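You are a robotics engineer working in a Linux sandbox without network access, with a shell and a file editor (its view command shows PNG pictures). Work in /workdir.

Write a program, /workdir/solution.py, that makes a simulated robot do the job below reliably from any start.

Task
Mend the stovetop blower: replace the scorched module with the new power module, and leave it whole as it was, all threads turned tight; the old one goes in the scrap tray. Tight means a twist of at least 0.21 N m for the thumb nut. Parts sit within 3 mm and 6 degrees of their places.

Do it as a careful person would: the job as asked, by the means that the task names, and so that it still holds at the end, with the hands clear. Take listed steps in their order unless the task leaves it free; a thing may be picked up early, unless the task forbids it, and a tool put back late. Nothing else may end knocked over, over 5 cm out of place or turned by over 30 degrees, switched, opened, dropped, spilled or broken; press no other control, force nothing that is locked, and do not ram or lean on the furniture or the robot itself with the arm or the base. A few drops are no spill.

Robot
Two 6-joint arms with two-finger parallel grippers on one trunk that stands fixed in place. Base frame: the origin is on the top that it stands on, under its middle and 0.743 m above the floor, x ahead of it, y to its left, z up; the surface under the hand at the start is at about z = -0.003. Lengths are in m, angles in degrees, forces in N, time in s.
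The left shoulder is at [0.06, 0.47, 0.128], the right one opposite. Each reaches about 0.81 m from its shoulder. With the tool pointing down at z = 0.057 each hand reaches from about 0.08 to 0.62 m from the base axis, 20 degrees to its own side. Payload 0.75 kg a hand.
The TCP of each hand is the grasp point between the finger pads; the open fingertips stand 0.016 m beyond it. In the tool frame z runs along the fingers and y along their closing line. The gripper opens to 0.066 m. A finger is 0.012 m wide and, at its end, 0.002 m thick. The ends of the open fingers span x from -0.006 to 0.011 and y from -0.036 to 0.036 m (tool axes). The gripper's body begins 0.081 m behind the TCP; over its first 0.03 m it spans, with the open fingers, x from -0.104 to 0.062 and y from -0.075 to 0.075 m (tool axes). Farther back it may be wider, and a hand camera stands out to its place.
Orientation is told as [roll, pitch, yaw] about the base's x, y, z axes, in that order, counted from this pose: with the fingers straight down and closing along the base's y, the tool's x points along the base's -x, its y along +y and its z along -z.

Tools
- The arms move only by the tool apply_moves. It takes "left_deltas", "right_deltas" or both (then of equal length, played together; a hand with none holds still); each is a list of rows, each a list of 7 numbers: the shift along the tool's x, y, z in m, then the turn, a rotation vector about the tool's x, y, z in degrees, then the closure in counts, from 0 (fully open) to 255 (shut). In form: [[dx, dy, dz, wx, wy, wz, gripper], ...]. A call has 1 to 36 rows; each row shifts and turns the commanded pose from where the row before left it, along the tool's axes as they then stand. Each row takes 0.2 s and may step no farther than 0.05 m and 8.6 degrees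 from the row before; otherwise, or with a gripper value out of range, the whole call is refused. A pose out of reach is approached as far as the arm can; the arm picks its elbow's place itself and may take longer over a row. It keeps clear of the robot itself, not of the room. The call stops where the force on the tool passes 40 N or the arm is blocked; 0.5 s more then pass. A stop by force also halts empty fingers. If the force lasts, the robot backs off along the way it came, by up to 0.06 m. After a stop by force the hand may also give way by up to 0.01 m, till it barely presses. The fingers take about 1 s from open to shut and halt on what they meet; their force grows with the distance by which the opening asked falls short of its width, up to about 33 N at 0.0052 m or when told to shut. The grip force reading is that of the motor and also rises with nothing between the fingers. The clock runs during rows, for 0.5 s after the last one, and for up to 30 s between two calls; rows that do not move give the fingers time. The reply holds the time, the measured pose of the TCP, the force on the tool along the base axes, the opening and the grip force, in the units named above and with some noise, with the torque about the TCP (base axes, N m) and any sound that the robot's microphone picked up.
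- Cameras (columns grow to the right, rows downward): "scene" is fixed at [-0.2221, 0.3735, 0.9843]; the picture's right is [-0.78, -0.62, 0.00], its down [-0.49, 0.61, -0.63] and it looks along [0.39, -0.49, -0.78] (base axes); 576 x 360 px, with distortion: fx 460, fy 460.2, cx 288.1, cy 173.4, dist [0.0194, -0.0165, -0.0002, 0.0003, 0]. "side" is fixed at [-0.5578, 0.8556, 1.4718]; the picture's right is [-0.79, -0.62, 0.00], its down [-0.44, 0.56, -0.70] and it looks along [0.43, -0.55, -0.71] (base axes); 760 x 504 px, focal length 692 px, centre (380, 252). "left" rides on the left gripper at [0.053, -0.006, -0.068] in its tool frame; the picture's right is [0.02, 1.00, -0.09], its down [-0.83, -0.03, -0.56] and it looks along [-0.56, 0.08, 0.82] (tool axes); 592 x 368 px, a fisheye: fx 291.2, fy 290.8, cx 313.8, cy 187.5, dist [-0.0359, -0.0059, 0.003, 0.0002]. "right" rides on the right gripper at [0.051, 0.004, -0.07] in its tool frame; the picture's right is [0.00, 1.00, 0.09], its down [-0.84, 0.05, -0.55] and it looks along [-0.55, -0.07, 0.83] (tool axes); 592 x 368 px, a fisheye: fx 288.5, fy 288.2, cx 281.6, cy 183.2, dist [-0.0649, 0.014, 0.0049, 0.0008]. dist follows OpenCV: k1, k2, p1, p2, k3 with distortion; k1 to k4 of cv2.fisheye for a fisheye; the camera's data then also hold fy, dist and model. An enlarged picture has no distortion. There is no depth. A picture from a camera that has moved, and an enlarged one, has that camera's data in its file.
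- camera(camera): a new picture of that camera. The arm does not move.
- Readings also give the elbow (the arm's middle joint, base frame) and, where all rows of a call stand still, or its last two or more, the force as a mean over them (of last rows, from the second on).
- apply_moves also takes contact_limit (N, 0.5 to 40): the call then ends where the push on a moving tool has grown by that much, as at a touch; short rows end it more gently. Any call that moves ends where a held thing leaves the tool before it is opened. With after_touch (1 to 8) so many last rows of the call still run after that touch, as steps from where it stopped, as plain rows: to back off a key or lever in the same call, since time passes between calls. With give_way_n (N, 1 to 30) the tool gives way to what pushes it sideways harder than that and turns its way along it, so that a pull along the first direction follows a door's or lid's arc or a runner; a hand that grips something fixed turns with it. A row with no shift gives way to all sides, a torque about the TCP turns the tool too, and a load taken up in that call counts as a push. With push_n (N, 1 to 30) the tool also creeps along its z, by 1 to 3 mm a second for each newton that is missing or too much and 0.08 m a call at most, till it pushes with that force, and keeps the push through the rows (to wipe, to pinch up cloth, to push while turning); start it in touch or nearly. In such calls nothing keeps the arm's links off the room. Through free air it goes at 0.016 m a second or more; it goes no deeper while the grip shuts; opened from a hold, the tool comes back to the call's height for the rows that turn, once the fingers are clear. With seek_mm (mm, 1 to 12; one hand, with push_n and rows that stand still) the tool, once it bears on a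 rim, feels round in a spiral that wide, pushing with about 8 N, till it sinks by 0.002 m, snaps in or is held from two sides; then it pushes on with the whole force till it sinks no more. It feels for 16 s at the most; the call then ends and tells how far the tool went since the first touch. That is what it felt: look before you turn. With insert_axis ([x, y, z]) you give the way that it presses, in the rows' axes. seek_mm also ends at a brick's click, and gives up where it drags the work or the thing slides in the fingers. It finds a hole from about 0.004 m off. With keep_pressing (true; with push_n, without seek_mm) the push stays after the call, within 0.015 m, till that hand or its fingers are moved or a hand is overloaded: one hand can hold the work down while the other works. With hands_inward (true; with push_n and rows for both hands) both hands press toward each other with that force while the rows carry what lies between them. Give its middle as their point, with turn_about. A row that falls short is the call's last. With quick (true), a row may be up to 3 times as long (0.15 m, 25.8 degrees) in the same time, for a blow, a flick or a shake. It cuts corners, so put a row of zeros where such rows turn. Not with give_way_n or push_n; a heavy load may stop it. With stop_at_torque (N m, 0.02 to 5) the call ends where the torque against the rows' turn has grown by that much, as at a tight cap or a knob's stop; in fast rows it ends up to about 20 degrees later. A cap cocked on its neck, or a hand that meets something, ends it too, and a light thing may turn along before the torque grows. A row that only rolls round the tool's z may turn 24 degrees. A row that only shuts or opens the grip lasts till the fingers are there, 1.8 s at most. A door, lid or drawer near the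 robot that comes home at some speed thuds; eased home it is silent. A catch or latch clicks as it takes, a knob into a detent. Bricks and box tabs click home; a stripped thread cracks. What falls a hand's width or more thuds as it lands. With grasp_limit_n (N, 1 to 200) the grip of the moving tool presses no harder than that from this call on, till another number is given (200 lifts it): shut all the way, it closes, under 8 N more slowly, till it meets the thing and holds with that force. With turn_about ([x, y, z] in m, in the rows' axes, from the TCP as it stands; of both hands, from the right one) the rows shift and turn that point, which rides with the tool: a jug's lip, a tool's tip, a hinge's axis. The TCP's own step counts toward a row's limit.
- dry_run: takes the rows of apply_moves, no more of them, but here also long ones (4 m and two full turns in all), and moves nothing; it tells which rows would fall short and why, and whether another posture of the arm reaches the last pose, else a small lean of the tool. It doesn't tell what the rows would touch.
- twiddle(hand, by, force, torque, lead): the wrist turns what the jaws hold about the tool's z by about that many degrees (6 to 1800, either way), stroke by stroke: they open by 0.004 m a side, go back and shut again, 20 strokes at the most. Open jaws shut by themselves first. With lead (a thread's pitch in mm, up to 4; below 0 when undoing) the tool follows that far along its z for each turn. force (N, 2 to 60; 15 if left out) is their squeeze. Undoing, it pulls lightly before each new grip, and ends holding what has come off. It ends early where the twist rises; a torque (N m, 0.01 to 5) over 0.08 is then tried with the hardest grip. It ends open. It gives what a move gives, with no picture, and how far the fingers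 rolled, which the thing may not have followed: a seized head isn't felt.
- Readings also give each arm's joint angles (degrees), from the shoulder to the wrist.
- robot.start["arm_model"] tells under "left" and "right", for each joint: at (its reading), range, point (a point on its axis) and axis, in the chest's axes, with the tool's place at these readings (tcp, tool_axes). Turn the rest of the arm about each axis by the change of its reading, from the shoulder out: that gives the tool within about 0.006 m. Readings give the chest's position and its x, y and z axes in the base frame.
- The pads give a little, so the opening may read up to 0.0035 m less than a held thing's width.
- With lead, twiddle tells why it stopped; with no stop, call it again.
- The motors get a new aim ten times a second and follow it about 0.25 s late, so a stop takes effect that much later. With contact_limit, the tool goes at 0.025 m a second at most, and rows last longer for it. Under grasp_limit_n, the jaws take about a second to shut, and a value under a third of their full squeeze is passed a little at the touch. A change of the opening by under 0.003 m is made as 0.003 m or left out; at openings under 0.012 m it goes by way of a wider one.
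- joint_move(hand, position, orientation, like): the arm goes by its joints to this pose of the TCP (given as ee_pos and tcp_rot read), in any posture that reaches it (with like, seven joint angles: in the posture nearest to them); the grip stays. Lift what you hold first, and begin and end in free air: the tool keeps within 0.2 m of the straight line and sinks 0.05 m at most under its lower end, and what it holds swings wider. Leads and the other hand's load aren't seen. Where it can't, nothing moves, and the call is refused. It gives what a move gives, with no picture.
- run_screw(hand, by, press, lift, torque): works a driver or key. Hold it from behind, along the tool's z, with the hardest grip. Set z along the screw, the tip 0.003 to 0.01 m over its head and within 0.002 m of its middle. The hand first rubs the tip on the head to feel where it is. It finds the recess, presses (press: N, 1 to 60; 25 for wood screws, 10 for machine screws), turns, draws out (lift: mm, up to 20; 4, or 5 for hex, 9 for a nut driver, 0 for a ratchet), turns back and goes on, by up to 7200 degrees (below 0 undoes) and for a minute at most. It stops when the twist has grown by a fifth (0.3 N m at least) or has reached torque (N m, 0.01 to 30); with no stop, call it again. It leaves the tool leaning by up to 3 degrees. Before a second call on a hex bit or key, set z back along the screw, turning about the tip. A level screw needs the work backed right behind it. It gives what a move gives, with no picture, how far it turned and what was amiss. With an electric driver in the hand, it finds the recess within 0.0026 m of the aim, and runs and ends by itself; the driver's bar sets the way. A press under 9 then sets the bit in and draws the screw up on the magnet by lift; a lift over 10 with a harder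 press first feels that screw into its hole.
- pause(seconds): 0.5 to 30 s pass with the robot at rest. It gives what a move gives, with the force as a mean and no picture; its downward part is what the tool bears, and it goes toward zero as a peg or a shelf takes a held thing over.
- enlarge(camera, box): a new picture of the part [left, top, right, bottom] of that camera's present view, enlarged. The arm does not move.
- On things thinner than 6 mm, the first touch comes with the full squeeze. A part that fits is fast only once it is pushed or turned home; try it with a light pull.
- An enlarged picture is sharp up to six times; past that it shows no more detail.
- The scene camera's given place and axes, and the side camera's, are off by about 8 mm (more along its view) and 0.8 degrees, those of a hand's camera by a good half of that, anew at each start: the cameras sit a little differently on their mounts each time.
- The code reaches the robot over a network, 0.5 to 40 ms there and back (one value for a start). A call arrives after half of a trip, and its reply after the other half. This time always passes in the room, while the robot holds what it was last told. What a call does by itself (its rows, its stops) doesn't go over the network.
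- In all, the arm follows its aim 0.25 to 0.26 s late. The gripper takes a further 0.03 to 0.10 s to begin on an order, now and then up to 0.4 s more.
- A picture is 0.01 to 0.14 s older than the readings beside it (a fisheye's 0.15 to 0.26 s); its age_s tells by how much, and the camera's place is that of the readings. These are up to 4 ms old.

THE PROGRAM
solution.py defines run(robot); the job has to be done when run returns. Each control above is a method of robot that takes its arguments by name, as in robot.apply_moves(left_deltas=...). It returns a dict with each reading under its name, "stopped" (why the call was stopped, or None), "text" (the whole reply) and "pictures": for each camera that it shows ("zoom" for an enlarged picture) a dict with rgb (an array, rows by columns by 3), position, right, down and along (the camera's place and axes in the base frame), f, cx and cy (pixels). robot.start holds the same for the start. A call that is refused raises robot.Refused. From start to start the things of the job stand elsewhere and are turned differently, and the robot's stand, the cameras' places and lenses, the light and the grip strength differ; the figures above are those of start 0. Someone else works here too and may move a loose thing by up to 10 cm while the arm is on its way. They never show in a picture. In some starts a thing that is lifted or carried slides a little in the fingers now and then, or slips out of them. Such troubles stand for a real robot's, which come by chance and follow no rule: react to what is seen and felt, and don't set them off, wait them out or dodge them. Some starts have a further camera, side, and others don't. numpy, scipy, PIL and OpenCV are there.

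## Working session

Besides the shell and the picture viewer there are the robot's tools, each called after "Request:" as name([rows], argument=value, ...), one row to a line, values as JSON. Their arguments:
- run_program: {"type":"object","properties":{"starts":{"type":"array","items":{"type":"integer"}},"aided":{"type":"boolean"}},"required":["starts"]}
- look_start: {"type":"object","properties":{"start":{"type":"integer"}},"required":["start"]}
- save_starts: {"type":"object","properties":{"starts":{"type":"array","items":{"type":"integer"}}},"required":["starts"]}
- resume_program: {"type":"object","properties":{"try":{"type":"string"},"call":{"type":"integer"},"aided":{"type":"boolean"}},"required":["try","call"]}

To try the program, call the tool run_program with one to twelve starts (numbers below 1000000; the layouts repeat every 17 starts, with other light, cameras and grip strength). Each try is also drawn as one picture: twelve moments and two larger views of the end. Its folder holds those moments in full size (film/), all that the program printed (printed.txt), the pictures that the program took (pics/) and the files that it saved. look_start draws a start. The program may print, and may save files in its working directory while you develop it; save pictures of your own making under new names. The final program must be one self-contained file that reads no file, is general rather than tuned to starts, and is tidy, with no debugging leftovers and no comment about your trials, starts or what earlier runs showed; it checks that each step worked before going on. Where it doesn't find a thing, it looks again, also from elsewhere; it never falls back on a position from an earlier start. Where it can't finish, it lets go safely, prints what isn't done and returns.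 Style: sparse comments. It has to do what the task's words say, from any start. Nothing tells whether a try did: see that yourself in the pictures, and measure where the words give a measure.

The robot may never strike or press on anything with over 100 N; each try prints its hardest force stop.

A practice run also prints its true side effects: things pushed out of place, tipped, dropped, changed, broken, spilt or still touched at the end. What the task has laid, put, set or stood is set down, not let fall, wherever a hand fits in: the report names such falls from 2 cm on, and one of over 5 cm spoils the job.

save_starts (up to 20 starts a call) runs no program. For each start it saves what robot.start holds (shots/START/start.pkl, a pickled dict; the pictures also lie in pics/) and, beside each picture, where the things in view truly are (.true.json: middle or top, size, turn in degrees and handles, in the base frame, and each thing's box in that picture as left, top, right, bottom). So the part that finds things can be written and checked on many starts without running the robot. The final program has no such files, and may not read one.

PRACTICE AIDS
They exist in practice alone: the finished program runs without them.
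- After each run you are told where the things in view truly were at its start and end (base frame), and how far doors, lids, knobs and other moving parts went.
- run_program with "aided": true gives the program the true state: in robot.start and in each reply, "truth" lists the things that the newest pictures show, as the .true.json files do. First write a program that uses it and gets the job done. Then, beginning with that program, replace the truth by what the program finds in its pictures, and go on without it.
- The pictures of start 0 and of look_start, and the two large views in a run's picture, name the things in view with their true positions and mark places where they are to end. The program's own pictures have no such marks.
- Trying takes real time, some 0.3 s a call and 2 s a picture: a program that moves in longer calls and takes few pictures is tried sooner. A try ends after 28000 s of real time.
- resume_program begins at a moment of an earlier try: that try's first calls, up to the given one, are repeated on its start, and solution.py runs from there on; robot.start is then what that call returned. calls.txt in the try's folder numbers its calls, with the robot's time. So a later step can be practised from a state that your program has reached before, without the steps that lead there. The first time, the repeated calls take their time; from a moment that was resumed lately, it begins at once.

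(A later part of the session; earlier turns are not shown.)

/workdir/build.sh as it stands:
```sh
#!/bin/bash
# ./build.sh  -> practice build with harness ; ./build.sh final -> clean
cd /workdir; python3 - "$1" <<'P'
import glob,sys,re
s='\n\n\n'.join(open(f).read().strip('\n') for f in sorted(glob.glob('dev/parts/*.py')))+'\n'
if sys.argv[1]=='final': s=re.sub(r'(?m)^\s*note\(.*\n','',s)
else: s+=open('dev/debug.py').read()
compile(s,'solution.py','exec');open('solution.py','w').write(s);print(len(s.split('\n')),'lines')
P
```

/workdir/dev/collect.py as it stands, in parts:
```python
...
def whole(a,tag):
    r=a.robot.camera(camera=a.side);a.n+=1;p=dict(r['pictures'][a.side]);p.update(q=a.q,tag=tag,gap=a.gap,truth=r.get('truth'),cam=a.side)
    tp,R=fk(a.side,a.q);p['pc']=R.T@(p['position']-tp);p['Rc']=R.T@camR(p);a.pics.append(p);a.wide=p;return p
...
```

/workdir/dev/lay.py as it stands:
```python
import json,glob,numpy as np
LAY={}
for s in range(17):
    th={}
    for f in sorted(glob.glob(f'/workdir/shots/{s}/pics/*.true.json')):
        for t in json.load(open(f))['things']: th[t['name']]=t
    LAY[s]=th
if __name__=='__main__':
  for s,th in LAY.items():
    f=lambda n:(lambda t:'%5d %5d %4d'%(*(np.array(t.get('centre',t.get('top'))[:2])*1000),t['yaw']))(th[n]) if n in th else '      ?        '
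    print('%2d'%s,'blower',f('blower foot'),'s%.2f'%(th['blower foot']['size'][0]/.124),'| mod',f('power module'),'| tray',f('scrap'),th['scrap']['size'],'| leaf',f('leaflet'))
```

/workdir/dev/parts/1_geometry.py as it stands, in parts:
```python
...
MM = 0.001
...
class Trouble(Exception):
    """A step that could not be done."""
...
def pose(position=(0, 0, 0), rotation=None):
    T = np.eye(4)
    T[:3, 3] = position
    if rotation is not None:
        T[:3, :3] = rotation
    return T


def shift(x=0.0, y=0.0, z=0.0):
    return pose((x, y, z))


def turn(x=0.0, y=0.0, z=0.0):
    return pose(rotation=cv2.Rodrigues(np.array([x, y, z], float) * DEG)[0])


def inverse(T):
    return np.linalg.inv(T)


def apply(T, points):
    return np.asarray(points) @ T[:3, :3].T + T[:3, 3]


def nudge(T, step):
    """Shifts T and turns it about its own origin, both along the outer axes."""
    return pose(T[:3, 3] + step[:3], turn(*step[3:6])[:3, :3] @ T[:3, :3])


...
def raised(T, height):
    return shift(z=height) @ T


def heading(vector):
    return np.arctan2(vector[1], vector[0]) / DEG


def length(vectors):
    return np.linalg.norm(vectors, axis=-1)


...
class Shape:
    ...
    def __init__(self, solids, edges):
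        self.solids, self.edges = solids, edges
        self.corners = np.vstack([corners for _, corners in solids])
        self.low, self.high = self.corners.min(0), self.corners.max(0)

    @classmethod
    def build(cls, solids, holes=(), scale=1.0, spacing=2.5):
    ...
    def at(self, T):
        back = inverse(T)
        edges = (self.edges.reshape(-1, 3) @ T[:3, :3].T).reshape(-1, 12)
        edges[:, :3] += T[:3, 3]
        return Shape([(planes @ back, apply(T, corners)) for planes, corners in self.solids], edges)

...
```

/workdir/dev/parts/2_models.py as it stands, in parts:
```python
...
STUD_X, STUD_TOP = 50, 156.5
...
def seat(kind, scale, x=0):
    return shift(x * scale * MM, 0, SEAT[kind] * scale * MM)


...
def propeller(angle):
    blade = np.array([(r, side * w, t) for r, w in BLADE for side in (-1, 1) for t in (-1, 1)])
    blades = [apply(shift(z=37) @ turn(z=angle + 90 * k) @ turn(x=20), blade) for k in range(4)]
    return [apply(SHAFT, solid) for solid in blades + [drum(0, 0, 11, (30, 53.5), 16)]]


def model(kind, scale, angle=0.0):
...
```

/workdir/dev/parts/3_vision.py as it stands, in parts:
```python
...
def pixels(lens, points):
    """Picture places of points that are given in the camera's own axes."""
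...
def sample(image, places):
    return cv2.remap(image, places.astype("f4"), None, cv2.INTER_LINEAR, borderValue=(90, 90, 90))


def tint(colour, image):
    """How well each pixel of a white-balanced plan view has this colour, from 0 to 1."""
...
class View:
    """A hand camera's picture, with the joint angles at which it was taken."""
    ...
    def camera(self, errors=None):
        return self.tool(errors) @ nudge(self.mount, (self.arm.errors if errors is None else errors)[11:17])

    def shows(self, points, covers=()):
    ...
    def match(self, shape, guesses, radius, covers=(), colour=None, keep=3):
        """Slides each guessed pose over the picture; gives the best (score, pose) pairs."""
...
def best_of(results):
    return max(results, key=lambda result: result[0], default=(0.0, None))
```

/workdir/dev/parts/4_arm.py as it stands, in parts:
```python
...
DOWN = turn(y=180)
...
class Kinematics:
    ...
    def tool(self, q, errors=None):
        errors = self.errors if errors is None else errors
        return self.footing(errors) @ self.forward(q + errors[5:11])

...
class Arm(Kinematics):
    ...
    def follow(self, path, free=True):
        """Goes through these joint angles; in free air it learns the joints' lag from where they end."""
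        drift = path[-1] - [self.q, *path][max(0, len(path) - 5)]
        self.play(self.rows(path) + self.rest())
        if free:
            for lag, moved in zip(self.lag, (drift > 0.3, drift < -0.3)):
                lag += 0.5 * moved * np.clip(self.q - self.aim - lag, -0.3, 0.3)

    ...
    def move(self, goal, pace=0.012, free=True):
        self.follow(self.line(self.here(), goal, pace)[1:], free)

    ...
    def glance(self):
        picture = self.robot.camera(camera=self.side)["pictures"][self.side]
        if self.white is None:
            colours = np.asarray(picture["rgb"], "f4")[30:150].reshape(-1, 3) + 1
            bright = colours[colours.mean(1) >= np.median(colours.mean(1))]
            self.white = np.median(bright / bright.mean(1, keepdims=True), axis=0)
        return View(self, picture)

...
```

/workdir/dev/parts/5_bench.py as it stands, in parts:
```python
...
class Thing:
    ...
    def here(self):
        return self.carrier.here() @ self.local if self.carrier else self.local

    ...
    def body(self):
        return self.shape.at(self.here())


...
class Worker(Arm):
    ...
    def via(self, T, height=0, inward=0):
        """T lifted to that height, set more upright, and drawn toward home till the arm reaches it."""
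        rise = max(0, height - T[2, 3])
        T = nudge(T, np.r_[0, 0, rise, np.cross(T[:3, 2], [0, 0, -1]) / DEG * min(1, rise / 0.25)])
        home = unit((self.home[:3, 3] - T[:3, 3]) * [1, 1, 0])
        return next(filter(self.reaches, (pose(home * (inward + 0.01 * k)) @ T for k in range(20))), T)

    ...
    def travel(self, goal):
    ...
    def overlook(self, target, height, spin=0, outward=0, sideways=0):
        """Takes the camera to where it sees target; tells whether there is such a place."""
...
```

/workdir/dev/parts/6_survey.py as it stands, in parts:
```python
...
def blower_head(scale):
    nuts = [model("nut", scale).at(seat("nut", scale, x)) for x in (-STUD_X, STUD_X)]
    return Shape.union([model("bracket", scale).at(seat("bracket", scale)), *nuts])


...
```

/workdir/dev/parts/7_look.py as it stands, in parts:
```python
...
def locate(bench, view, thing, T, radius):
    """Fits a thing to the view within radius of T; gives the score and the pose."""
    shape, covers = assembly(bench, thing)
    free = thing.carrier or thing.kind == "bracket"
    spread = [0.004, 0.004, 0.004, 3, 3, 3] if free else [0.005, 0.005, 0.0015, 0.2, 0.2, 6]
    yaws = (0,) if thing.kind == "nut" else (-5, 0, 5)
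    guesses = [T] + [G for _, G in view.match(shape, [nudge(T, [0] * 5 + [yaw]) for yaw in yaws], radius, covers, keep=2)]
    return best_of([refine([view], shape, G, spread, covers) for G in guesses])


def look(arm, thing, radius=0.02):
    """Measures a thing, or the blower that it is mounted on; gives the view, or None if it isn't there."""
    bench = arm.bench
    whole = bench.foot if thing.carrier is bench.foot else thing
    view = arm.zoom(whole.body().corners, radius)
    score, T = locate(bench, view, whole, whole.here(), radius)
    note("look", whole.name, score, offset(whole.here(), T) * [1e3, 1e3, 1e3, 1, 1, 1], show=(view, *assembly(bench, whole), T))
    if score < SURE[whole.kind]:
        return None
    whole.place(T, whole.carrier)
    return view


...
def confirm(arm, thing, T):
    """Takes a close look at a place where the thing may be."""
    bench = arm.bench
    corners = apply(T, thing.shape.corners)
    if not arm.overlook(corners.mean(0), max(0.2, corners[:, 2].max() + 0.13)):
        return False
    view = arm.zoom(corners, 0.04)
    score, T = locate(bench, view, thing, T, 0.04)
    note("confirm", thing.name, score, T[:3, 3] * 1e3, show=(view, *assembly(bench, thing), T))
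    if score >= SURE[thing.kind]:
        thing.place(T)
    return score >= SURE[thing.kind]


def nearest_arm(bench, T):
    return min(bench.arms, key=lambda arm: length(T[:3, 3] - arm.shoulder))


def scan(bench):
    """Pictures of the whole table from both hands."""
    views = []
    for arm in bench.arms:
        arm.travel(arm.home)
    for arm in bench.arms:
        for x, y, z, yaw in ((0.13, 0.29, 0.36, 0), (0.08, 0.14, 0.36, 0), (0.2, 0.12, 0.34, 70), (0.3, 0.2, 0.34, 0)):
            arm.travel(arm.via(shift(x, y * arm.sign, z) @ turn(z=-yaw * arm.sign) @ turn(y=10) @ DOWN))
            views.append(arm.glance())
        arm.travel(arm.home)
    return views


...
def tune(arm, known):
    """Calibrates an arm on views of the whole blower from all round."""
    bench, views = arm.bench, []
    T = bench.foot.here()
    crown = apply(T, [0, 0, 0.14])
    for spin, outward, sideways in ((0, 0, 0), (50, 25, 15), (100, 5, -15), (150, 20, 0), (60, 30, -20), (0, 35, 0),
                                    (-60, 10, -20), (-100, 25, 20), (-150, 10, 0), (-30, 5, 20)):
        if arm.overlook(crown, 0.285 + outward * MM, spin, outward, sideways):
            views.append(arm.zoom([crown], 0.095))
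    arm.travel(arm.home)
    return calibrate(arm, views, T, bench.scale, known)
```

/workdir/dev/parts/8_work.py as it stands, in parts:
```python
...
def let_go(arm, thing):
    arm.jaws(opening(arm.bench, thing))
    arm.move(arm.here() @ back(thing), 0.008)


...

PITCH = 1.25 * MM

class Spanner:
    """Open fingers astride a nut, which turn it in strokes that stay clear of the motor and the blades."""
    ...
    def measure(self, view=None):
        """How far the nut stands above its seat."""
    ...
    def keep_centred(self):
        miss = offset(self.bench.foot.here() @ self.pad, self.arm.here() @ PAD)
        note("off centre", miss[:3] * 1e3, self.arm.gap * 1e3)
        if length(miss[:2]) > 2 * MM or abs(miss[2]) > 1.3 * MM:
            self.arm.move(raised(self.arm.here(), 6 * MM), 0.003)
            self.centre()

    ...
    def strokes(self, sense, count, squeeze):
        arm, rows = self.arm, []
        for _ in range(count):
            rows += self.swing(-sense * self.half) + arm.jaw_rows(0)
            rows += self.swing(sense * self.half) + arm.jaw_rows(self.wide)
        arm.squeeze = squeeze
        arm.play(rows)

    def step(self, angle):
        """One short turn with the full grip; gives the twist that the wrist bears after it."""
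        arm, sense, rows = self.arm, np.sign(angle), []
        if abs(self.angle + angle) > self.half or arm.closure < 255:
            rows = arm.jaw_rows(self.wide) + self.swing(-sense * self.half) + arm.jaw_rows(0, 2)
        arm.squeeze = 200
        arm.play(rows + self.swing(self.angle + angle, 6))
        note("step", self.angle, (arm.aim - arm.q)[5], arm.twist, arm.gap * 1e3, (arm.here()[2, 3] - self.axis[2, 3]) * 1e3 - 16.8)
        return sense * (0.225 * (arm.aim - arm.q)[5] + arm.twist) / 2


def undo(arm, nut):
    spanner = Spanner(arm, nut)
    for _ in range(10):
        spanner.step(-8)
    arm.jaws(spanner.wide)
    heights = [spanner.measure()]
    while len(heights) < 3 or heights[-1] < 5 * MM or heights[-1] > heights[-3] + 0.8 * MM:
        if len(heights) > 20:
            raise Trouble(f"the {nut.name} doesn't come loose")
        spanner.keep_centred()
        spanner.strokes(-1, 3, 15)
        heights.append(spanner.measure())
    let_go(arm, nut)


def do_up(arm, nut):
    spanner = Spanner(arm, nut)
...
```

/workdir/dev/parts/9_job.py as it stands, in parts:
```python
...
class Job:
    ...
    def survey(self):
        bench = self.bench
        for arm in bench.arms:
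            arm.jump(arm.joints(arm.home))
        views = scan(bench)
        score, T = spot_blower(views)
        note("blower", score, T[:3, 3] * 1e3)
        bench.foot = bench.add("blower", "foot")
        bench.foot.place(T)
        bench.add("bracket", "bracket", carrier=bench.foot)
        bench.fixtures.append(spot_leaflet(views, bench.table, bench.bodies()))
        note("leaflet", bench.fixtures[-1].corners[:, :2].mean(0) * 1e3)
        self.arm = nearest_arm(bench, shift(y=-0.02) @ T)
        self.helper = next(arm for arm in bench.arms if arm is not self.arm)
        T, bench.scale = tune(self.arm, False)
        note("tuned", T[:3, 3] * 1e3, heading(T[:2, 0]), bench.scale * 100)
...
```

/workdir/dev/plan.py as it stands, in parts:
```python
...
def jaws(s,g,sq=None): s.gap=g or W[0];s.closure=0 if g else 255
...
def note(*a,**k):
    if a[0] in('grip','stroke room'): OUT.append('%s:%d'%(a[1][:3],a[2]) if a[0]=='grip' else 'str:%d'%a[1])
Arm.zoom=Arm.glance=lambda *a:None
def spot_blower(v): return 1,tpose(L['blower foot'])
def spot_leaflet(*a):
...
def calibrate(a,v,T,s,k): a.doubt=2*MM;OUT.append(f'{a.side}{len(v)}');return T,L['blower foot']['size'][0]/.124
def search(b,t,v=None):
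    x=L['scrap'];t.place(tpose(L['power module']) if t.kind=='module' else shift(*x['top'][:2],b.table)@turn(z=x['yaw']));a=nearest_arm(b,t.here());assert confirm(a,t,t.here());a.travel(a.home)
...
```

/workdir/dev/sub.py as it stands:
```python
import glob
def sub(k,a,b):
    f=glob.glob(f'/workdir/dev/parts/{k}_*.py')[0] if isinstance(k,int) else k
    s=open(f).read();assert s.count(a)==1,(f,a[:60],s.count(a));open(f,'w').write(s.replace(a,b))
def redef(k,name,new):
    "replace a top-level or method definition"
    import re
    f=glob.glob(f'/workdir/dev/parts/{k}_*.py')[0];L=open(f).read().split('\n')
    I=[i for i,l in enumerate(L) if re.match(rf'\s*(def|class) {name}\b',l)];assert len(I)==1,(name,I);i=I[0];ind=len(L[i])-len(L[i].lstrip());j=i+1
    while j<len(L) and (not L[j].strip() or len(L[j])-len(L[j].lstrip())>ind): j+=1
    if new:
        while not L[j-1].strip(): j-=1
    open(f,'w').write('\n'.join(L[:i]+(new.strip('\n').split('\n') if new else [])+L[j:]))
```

View /workdir/pics/m.png

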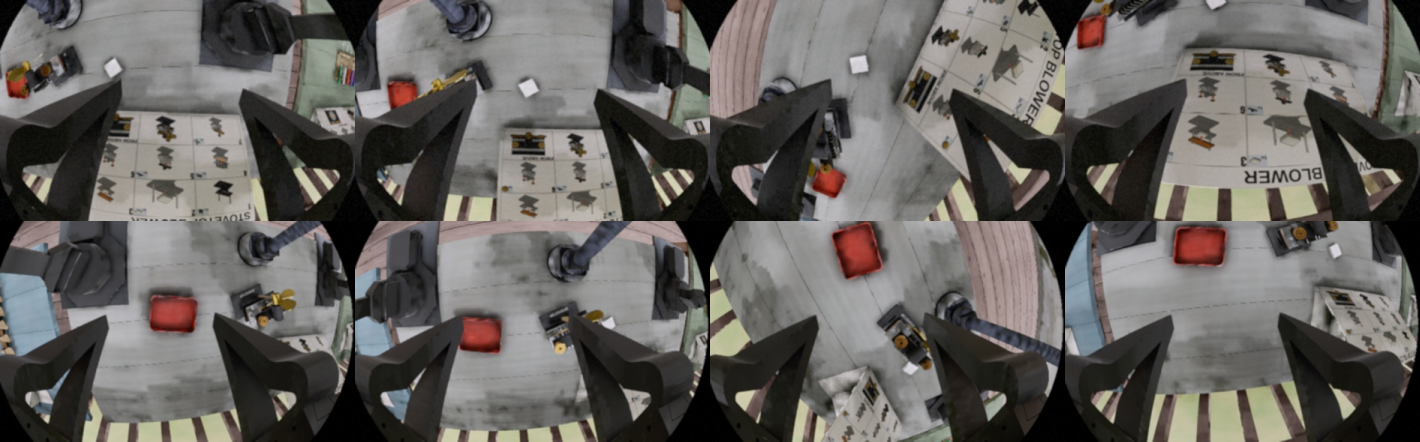

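```bash
cd /workdir/dev && python3 - <<'E'
from sub import *
redef(4,'zoom','''
    def zoom(self, centre, radius):
        local = apply(inverse(self.here() @ nudge(self.mount, self.errors[11:])), centre)
        half = np.clip(np.arctan2(max(radius, 0.06), length(local)) * self.lens["f"], 40, 150)
        size = np.array(self.lens["rgb"].shape[1::-1])
        middle = np.clip(pixels(self.lens, local), half, size - [half, half + 60])
        box = np.r_[middle - half, middle + half].astype(int).tolist()
        return View(self, self.robot.enlarge(camera=self.side, box=box)["pictures"]["zoom"])
''')
sub(4,'''        if free:
''','''        note("  moved", (self.q - path[-1]) * 10, (self.here() - self.tool(path[-1]))[:3, 3] * 1e3, drift, (self.q - self.aim) * 10)
        if free:
''')
sub(1,"""self.corners.min(0), self.corners.max(0)
""","""self.corners.min(0), self.corners.max(0)
        self.centre, self.radius = (self.low + self.high) / 2, length((self.high - self.low)[:2]) / 2
""")
sub(7,"arm.zoom(whole.body().corners, radius)","arm.zoom(thing.body().centre, whole.shape.radius + radius)")
sub(7,'''    corners = apply(T, thing.shape.corners)
    if not arm.overlook(corners.mean(0), max(0.2, corners[:, 2].max() + 0.13)):
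        return False
    view = arm.zoom(corners, 0.04)
''','''    body = thing.shape.at(T)
    if not arm.overlook(body.centre, max(0.2, body.high[2] + 0.13)):
        return False
    view = arm.zoom(body.centre, body.radius + 0.04)
''')
sub(7,"arm.zoom([crown], 0.095)","arm.zoom(crown, 0.1)")
sub(7,"[0.005, 0.005, 0.0015, 0.2, 0.2, 6]","[0.005, 0.005, view.arm.doubt * 0.7, 0.2, 0.2, 6]")
sub(7,'''        for x, y, z, yaw in ((0.13, 0.29, 0.36, 0), (0.08, 0.14, 0.36, 0), (0.2, 0.12, 0.34, 70), (0.3, 0.2, 0.34, 0)):
            arm.travel(arm.via(shift(x, y * arm.sign, z) @ turn(z=-yaw * arm.sign) @ turn(y=10) @ DOWN))
''','''        for x, y, yaw, lean in ((0.13, 0.29, 0, 10), (0.08, 0.14, 0, 10), (0.22, 0.14, 0, 10), (0.3, 0.14, 180, 20),
                                (0.3, 0.33, 180, 20)):
            arm.travel(arm.via(shift(x, y * arm.sign, 0.36) @ turn(z=yaw) @ turn(y=lean) @ DOWN))
''')
redef(6,'spot_blower','''
def spot_nuts(view):
    found = view.match(model("nut", 1), [shift(*view.camera()[:2, 3], 0.14)], 0.2, colour="brass", keep=8)
    return [(score, T[:3, 3] + [0, 0, 0.015]) for score, T in found if score > 0.08]


def spot_blower(view):
    """Seeks two brass nuts a stud spacing apart, with the propeller beside them."""
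    head, eye, results = blower_head(1), view.camera()[:3, 3], []
    blades = apply(seat("bracket", 1), [solid.mean(0) * MM for solid in propeller(0)])
    for (_, a), (_, b) in itertools.permutations(spot_nuts(view), 2):
        if 0.08 < length(a - b) < 0.125:
            middle = eye + ((a + b) / 2 - eye) * 2 * STUD_X * MM / length(a - b)
            guess = pose(middle) @ turn(z=heading(a - b)) @ shift(z=-0.159)
            for score, T in view.match(head, [guess], 0.006, keep=1):
                colours = sample(view.image, pixels(view.lens, apply(inverse(view.camera()) @ T, blades))[None])
                results.append((score * tint("brass", colours).mean(), pose([*(a + b)[:2] / 2, -0.005], T[:3, :3])))
    return best_of(results)
''')
sub(7,'def search(','''def find_blower(bench, views):
    """Looks down on each likely nut till the whole blower shows."""
    nuts = sorted((nut for view in views for nut in spot_nuts(view)), key=lambda nut: -nut[0])
    for spin, (_, top) in zip((0, 60, -60, 120, -120, 0, 60, -60), nuts):
        arm = nearest_arm(bench, pose(top))
        score, T = spot_blower(arm.glance()) if arm.overlook(top, 0.36, spin) else (0, None)
        note("blower", score, top * 1e3)
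        arm.travel(arm.home)
        if score > 0.22:
            return T
    raise Trouble("the blower can't be found")


def search(''')
sub(9,'''        score, T = spot_blower(views)
        note("blower", score, T[:3, 3] * 1e3)
''','''        T = find_blower(bench, views)
''')
sub(8,"PITCH = 1.25 * MM","PITCH = MM")
sub(8,'''    def step(self, angle):''','''    def comes_off(self):
        """Tries the nut with a light pull."""
        arm, rise = self.arm, self.rise
        arm.jaws(0, 10)
        start = arm.here()
        arm.move(raised(start, 4 * MM), MM, free=False)
        halfway = rise + (arm.here() - start)[2, 3] / 2
        self.nut.local = raised(self.nut.seat, halfway)
        free = self.measure() > max(halfway, rise + MM)
        arm.move(start, MM, free=False)
        arm.jaws(self.wide)
        self.rise, self.nut.local = rise, raised(self.nut.seat, rise)
        return free

    def step(self, angle):''')
redef(8,'undo','''
def undo(arm, nut):
    spanner = Spanner(arm, nut)
    for _ in range(10):
        spanner.step(-8)
    arm.jaws(spanner.wide)
    spanner.measure()
    for _ in range(40):
        before = spanner.rise
        spanner.keep_centred()
        spanner.strokes(-1, 3, 15)
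        resting = spanner.measure() - before < PITCH * spanner.half / 150
        if resting and spanner.rise > 4 * MM and spanner.comes_off():
            return let_go(arm, nut)
    raise Trouble(f"the {nut.name} doesn't come loose")
''')
sub('plan.py',"def spot_blower(v): return 1,tpose","def find_blower(*v): return tpose")
E
sed -i 's/| cut -c1-170/| (if [ -z "$M" ]; then grep -v "  moved"; else cat; fi) | cut -c1-170/' ../lg; python3 plan.py 0 11; ../build.sh
```

```text
0 6 left10 right10 str:50 fir:11 str:80 sec:11 mot:15 hea:15 cop:11 sco:8 sco:13 pow:8 cop:12 hea:15 mot:15 sec:11 str:80 fir:11 str:50
11 9 right10 str:50 fir:10 str:80 sec:9 mot:15 hea:15 cop:10 sco:10 pow:10 cop:12 hea:15 mot:15 sec:10 str:80 fir:10 str:50
1503 lines
```

Request:
run_program(starts=[54,55,62,66])

```text
start 54: the program ran to its end; ended at 1110 s after 510 calls; force stops 0; side effects: sf plate is still touched; picture: runs/025_start54/film.png
truly, at the start (base frame, m): blower foot middle [0.248, 0.117, 0.078], turned -110.0 degrees; power module middle [0.112, 0.013, 0.0], turned 177.0 degrees; copper plate middle [0.248, 0.117, 0.095], turned -110.0 degrees; heat sink middle [0.248, 0.117, 0.119], turned -110.0 degrees; motor bracket middle [0.235, 0.122, 0.161], turned -110.0 degrees; propeller middle [0.205, 0.133, 0.167], turned -110.0 degrees; thumb nut middle [0.266, 0.168, 0.157], turned 0.0 degrees; thumb nut middle [0.229, 0.067, 0.156], turned -110.0 degrees; scorched module middle [0.248, 0.117, 0.084], turned -110.0 degrees; scrap top [0.051, -0.173, -0.002], turned -88.0 degrees; leaflet middle [0.466, 0.385, 0.132], turned -84.0 degrees
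truly, at the end (base frame, m): blower foot middle [0.248, 0.121, 0.078], turned -109.0 degrees; power module middle [0.247, 0.121, 0.084], turned 71.0 degrees; copper plate middle [0.245, 0.124, 0.175], turned -109.0 degrees; heat sink middle [0.118, 0.263, 0.014], turned 150.0 degrees; motor bracket middle [0.08, 0.142, 0.03], turned 31.0 degrees; propeller middle [0.09, 0.125, 0.056], turned 31.0 degrees; thumb nut middle [0.277, 0.3, 0.002], turned 22.0 degrees; thumb nut middle [0.217, 0.28, 0.002], turned -53.0 degrees; scorched module middle [0.047, -0.173, 0.004], turned -177.0 degrees; scrap top [0.051, -0.173, -0.002], turned -88.0 degrees; leaflet middle [0.466, 0.385, 0.132], turned -84.0 degrees; scrap tray middle [0.051, -0.173, 0.006], turned -88.0 degrees
FAILED at 510 mount  copper plate Trouble("the copper plate doesn't go onto the studs")

start 55: the program ran to its end; ended at 646 s after 264 calls; force stops 0; side effects: sf nut2 is still touched; picture: runs/025_start55/film.png
truly, at the start (base frame, m): blower foot middle [0.185, -0.064, 0.073], turned -92.0 degrees; power module middle [-0.004, -0.181, -0.002], turned -175.0 degrees; copper plate middle [0.185, -0.064, 0.089], turned -92.0 degrees; heat sink middle [0.185, -0.064, 0.113], turned -92.0 degrees; motor bracket middle [0.172, -0.064, 0.153], turned -92.0 degrees; propeller middle [0.141, -0.063, 0.159], turned -92.0 degrees; thumb nut middle [0.187, -0.012, 0.15], turned -33.0 degrees; thumb nut middle [0.183, -0.116, 0.151], turned 156.0 degrees; scorched module middle [0.185, -0.064, 0.079], turned -92.0 degrees; scrap top [0.191, -0.242, -0.004], turned -104.0 degrees; leaflet middle [0.386, 0.395, 0.132], turned -106.0 degrees; scrap tray middle [0.191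, -0.242, 0.004], turned -104.0 degrees
truly, at the end (base frame, m): blower foot middle [0.179, -0.077, 0.079], turned -88.0 degrees; power module middle [-0.004, -0.181, -0.002], turned -175.0 degrees; copper plate middle [0.179, -0.076, 0.095], turned -88.0 degrees; heat sink middle [0.179, -0.073, 0.119], turned -88.0 degrees; motor bracket middle [0.165, -0.07, 0.158], turned -88.0 degrees; propeller middle [0.135, -0.071, 0.164], turned -88.0 degrees; thumb nut middle [0.073, -0.221, -0.001], turned 173.0 degrees; thumb nut middle [0.18, -0.122, 0.166], turned 116.0 degrees; scorched module middle [0.179, -0.077, 0.084], turned -88.0 degrees; scrap top [0.191, -0.242, -0.004], turned -104.0 degrees; scrap tray middle [0.191, -0.242, 0.004], turned -104.0 degrees; leaflet middle [0.386, 0.395, 0.132], turned -106.0 degrees
FAILED at 264 park  second nut Trouble('the second nut has slipped')

start 62: the program ran to its end; ended at 1136 s after 495 calls; force stops 0; side effects: none; picture: runs/025_start62/film.png
truly, at the start (base frame, m): blower foot middle [0.154, -0.141, 0.067], turned -108.0 degrees; power module middle [0.111, 0.012, 0.0], turned 51.0 degrees; copper plate middle [0.154, -0.141, 0.081], turned -108.0 degrees; heat sink middle [0.154, -0.141, 0.102], turned -108.0 degrees; motor bracket middle [0.143, -0.138, 0.138], turned -108.0 degrees; propeller middle [0.117, -0.129, 0.143], turned -108.0 degrees; thumb nut middle [0.169, -0.097, 0.136], turned 8.0 degrees; thumb nut middle [0.14, -0.185, 0.134], turned -108.0 degrees; scorched module middle [0.154, -0.141, 0.072], turned -108.0 degrees; scrap top [0.023, -0.307, -0.002], turned -163.0 degrees; leaflet middle [0.46, 0.161, 0.135], turned -97.0 degrees; scrap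 tray middle [0.023, -0.307, 0.006], turned -163.0 degrees
truly, at the end (base frame, m): blower foot middle [0.145, -0.151, 0.067], turned -108.0 degrees; power module middle [0.145, -0.152, 0.072], turned 72.0 degrees; copper plate middle [0.145, -0.152, 0.081], turned 72.0 degrees; heat sink middle [0.144, -0.151, 0.103], turned 72.0 degrees; motor bracket middle [0.372, -0.186, 0.021], turned -108.0 degrees; propeller middle [0.377, -0.188, 0.048], turned -109.0 degrees; thumb nut middle [0.0, -0.201, 0.001], turned 83.0 degrees; thumb nut middle [0.02, -0.14, 0.001], turned 120.0 degrees; scorched module middle [0.025, -0.31, 0.003], turned -72.0 degrees; scrap top [0.023, -0.307, -0.002], turned -163.0 degrees; scrap tray middle [0.023, -0.307, 0.006], turned -163.0 degrees; leaflet middle [0.46, 0.161, 0.135], turned -97.0 degrees
FAILED at 495 mount  motor bracket Trouble("the hand can't get at the motor bracket")

start 66: the program ran to its end; ended at 895 s after 366 calls; force stops 0; side effects: none; picture: runs/025_start66/film.png
truly, at the start (base frame, m): blower foot middle [0.163, -0.01, 0.07], turned -66.0 degrees; power module middle [0.177, 0.148, 0.003], turned 120.0 degrees; copper plate middle [0.163, -0.01, 0.084], turned -66.0 degrees; heat sink middle [0.163, -0.01, 0.105], turned -66.0 degrees; motor bracket middle [0.152, -0.015, 0.141], turned -66.0 degrees; propeller middle [0.127, -0.026, 0.146], turned -66.0 degrees; thumb nut middle [0.145, 0.032, 0.137], turned -66.0 degrees; thumb nut middle [0.182, -0.052, 0.139], turned 33.0 degrees; scrap top [0.196, -0.244, 0.001], turned -96.0 degrees; leaflet middle [0.394, 0.283, 0.129], turned -91.0 degrees; scrap tray middle [0.196, -0.244, 0.009], turned -96.0 degrees
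truly, at the end (base frame, m): blower foot middle [0.155, -0.02, 0.07], turned -66.0 degrees; power module middle [0.305, -0.05, 0.003], turned -1.0 degrees; copper plate middle [0.155, -0.019, 0.084], turned -66.0 degrees; heat sink middle [0.155, -0.019, 0.105], turned -66.0 degrees; motor bracket middle [0.449, -0.248, 0.024], turned 153.0 degrees; propeller middle [0.447, -0.252, 0.051], turned 153.0 degrees; thumb nut middle [0.263, -0.129, 0.004], turned -174.0 degrees; thumb nut middle [0.103, -0.165, 0.004], turned -101.0 degrees; scorched module middle [0.155, -0.019, 0.075], turned -66.0 degrees; scrap top [0.196, -0.244, 0.001], turned -96.0 degrees; leaflet middle [0.394, 0.283, 0.129], turned -91.0 degrees; scrap tray middle [0.196, -0.244, 0.009], turned -96.0 degrees
FAILED at 366 park  motor bracket Trouble("the hand doesn't fit where it has to go")
```

```bash
cd /workdir; du -sh runs; df -h . | tail -1; ./lg 025_start62 240 | grep -v "step\|off c" | sed 's/motor bracket/brk/;s/heat sink/sink/;s/copper plate/cop/;s/scorched module/old/;s/power module/new/'; ./sh_ 6 0.45 '62:0[34]*'
```

```text
2.5G	runs
/dev/vda        252G  4.0G   78G   5% /
240 grip brk 15.00
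242 look blower .64 [-.3 -.1 -.2 0 .1 0]
249 closed brk -1.08 [-.5 -.2 .1 -.1 -.1 .1]
251 look brk .62 [.5 -.3 .4 -.2 -1.5 0]
254 look brk .59 [-.3 .4 0 0 -.2 -.1]
257 touch 4.00 .39
261 look brk .31 [3.2 -2.8 -.7 1.9 .9 -.5]
287 confirm brk .14 [377.5 .8 -5.4]
290 confirm brk .23 [368.7 20.9 -5.1]
293 confirm brk .49 [378.4 -1.2 -4.6]
294 ===== park  sink 735 677
295 grip sink 15.00
297 look blower .74 [.1 0 -.2 0 -.1 -.2]
303 closed sink -.37 [.4 .1 .1 0 .4 -.1]
305 look sink .74 [.4 0 0 .1 0 .4]
307 look sink .36 [2.9 2.4 .4 -2.3 -1.7 4.2]
311 touch 6.00 2.39
315 look sink .77 [-4.7 -4.9 .6 -.1 0 -6.6]
315 ===== pile  cop 771 708
316 grip cop 10.98
318 look blower .66 [.4 -.7 -.4 -.1 -.1 .1]
323 closed cop -.55 [-.6 -1.3 -2.2 -.1 .2 -.2]
325 look cop .72 [-.3 0 -.5 1.1 -.7 -.1]
327 look cop .50 [.2 -.4 -2.6 -1.7 1.8 .8]
331 touch 6.00 2.50
335 look cop .72 [-.4 -.1 -1.1 0 0 -.6]
335 ===== scrap  old 807 733
337 confirm scrap tray .53 [24.3 -307.1 -8.1]
338 grip old 10.79
340 look blower .60 [-.6 -.4 -.3 .1 .1 .6]
343 closed old -1.15 [.2 -.4 -1.0 .3 .2 .2]
345 look old .75 [0 .2 .1 .5 .2 -.2]
347 look old .75 [-.4 1.8 -1.8 4.5 1.9 .5]
352 touch 8.00 3.20
356 look old .73 [-.1 -1.1 3.3 .1 0 .4]
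356 ===== mount  new 851 761
357 grip new 7.83
359 look new .44 [7.1 15.1 0 0 0 -3.6]
385 confirm new .65 [107.3 -3.4 -13.3]
386 grip new 7.83
388 look new .47 [5.5 13.1 .3 0 0 -3.5]
414 confirm new .68 [107.1 -3.2 -12.8]
415 grip new 7.83
417 look new .78 [5.6 13.2 7.5 0 0 -3.6]
417 grip new 10.79
419 look new .77 [-.3 .2 .3 .1 0 -.1]
424 closed new -1.15 [-.8 .6 -.3 .1 .2 0]
426 look new .71 [-.5 1.4 -.4 .1 -.2 .1]
428 look new .75 [0 -.3 -.2 0 .2 0]
431 look new .77 [-.2 .2 .3 .4 -.1 -.1]
438 touch 10.00 6.59
439 mounted new [-.9 -1.1 .4 -.7 .3 -.1]
442 look blower .62 [-.6 -1.2 -.1 .1 0 .1]
442 misfit new .81 [.1 0 .6 .1 1.2 -.3]
442 ===== mount  cop 1043 871
443 grip cop 10.33
445 look cop .71 [-.2 .2 -.3 0 0 -.1]
450 closed cop -.55 [-.1 .1 -.3 .1 -.2 .2]
452 look cop .74 [.1 -.1 .1 .6 -.7 .2]
454 look cop .76 [-.3 .3 -.6 .1 -.7 -.2]
458 look cop .76 [.1 .2 0 .2 .6 -.1]
458 entry 0 0 [3.6 5.3] [.2 .3 57.5 -1.0 .8 0]
463 touch 8.00 3.68
464 mounted cop [.2 -.1 -.3 -.4 .1 0]
467 look blower .69 [.5 -.1 0 0 0 .2]
467 misfit cop .80 [.6 0 1.4 .2 -.7 .1]
467 ===== mount  sink 1082 900
468 grip sink 15.00
470 look sink .74 [-.1 0 -.1 0 0 0]
474 closed sink -.37 [.3 0 -.1 0 -.1 .2]
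476 look sink .73 [.1 -.4 0 -.1 .1 -.1]
478 look sink .74 [0 -.1 .1 -.1 .1 .2]
486 look sink .74 [.2 .1 -.1 .1 0 0]
486 entry 0 0 [2.5 4.1] [-.4 -.4 51.2 -1.0 .4 -.2]
490 touch 6.00 2.26
491 mounted sink [0 .5 1.0 -.2 -.1 .2]
494 look blower .73 [-.5 .2 .7 0 0 -.2]
494 misfit sink .75 [0 0 0 -.1 0 .2]
494 ===== mount  brk 1134 940
495 grip brk .00
495 Traceback (most recent call last):
35
```

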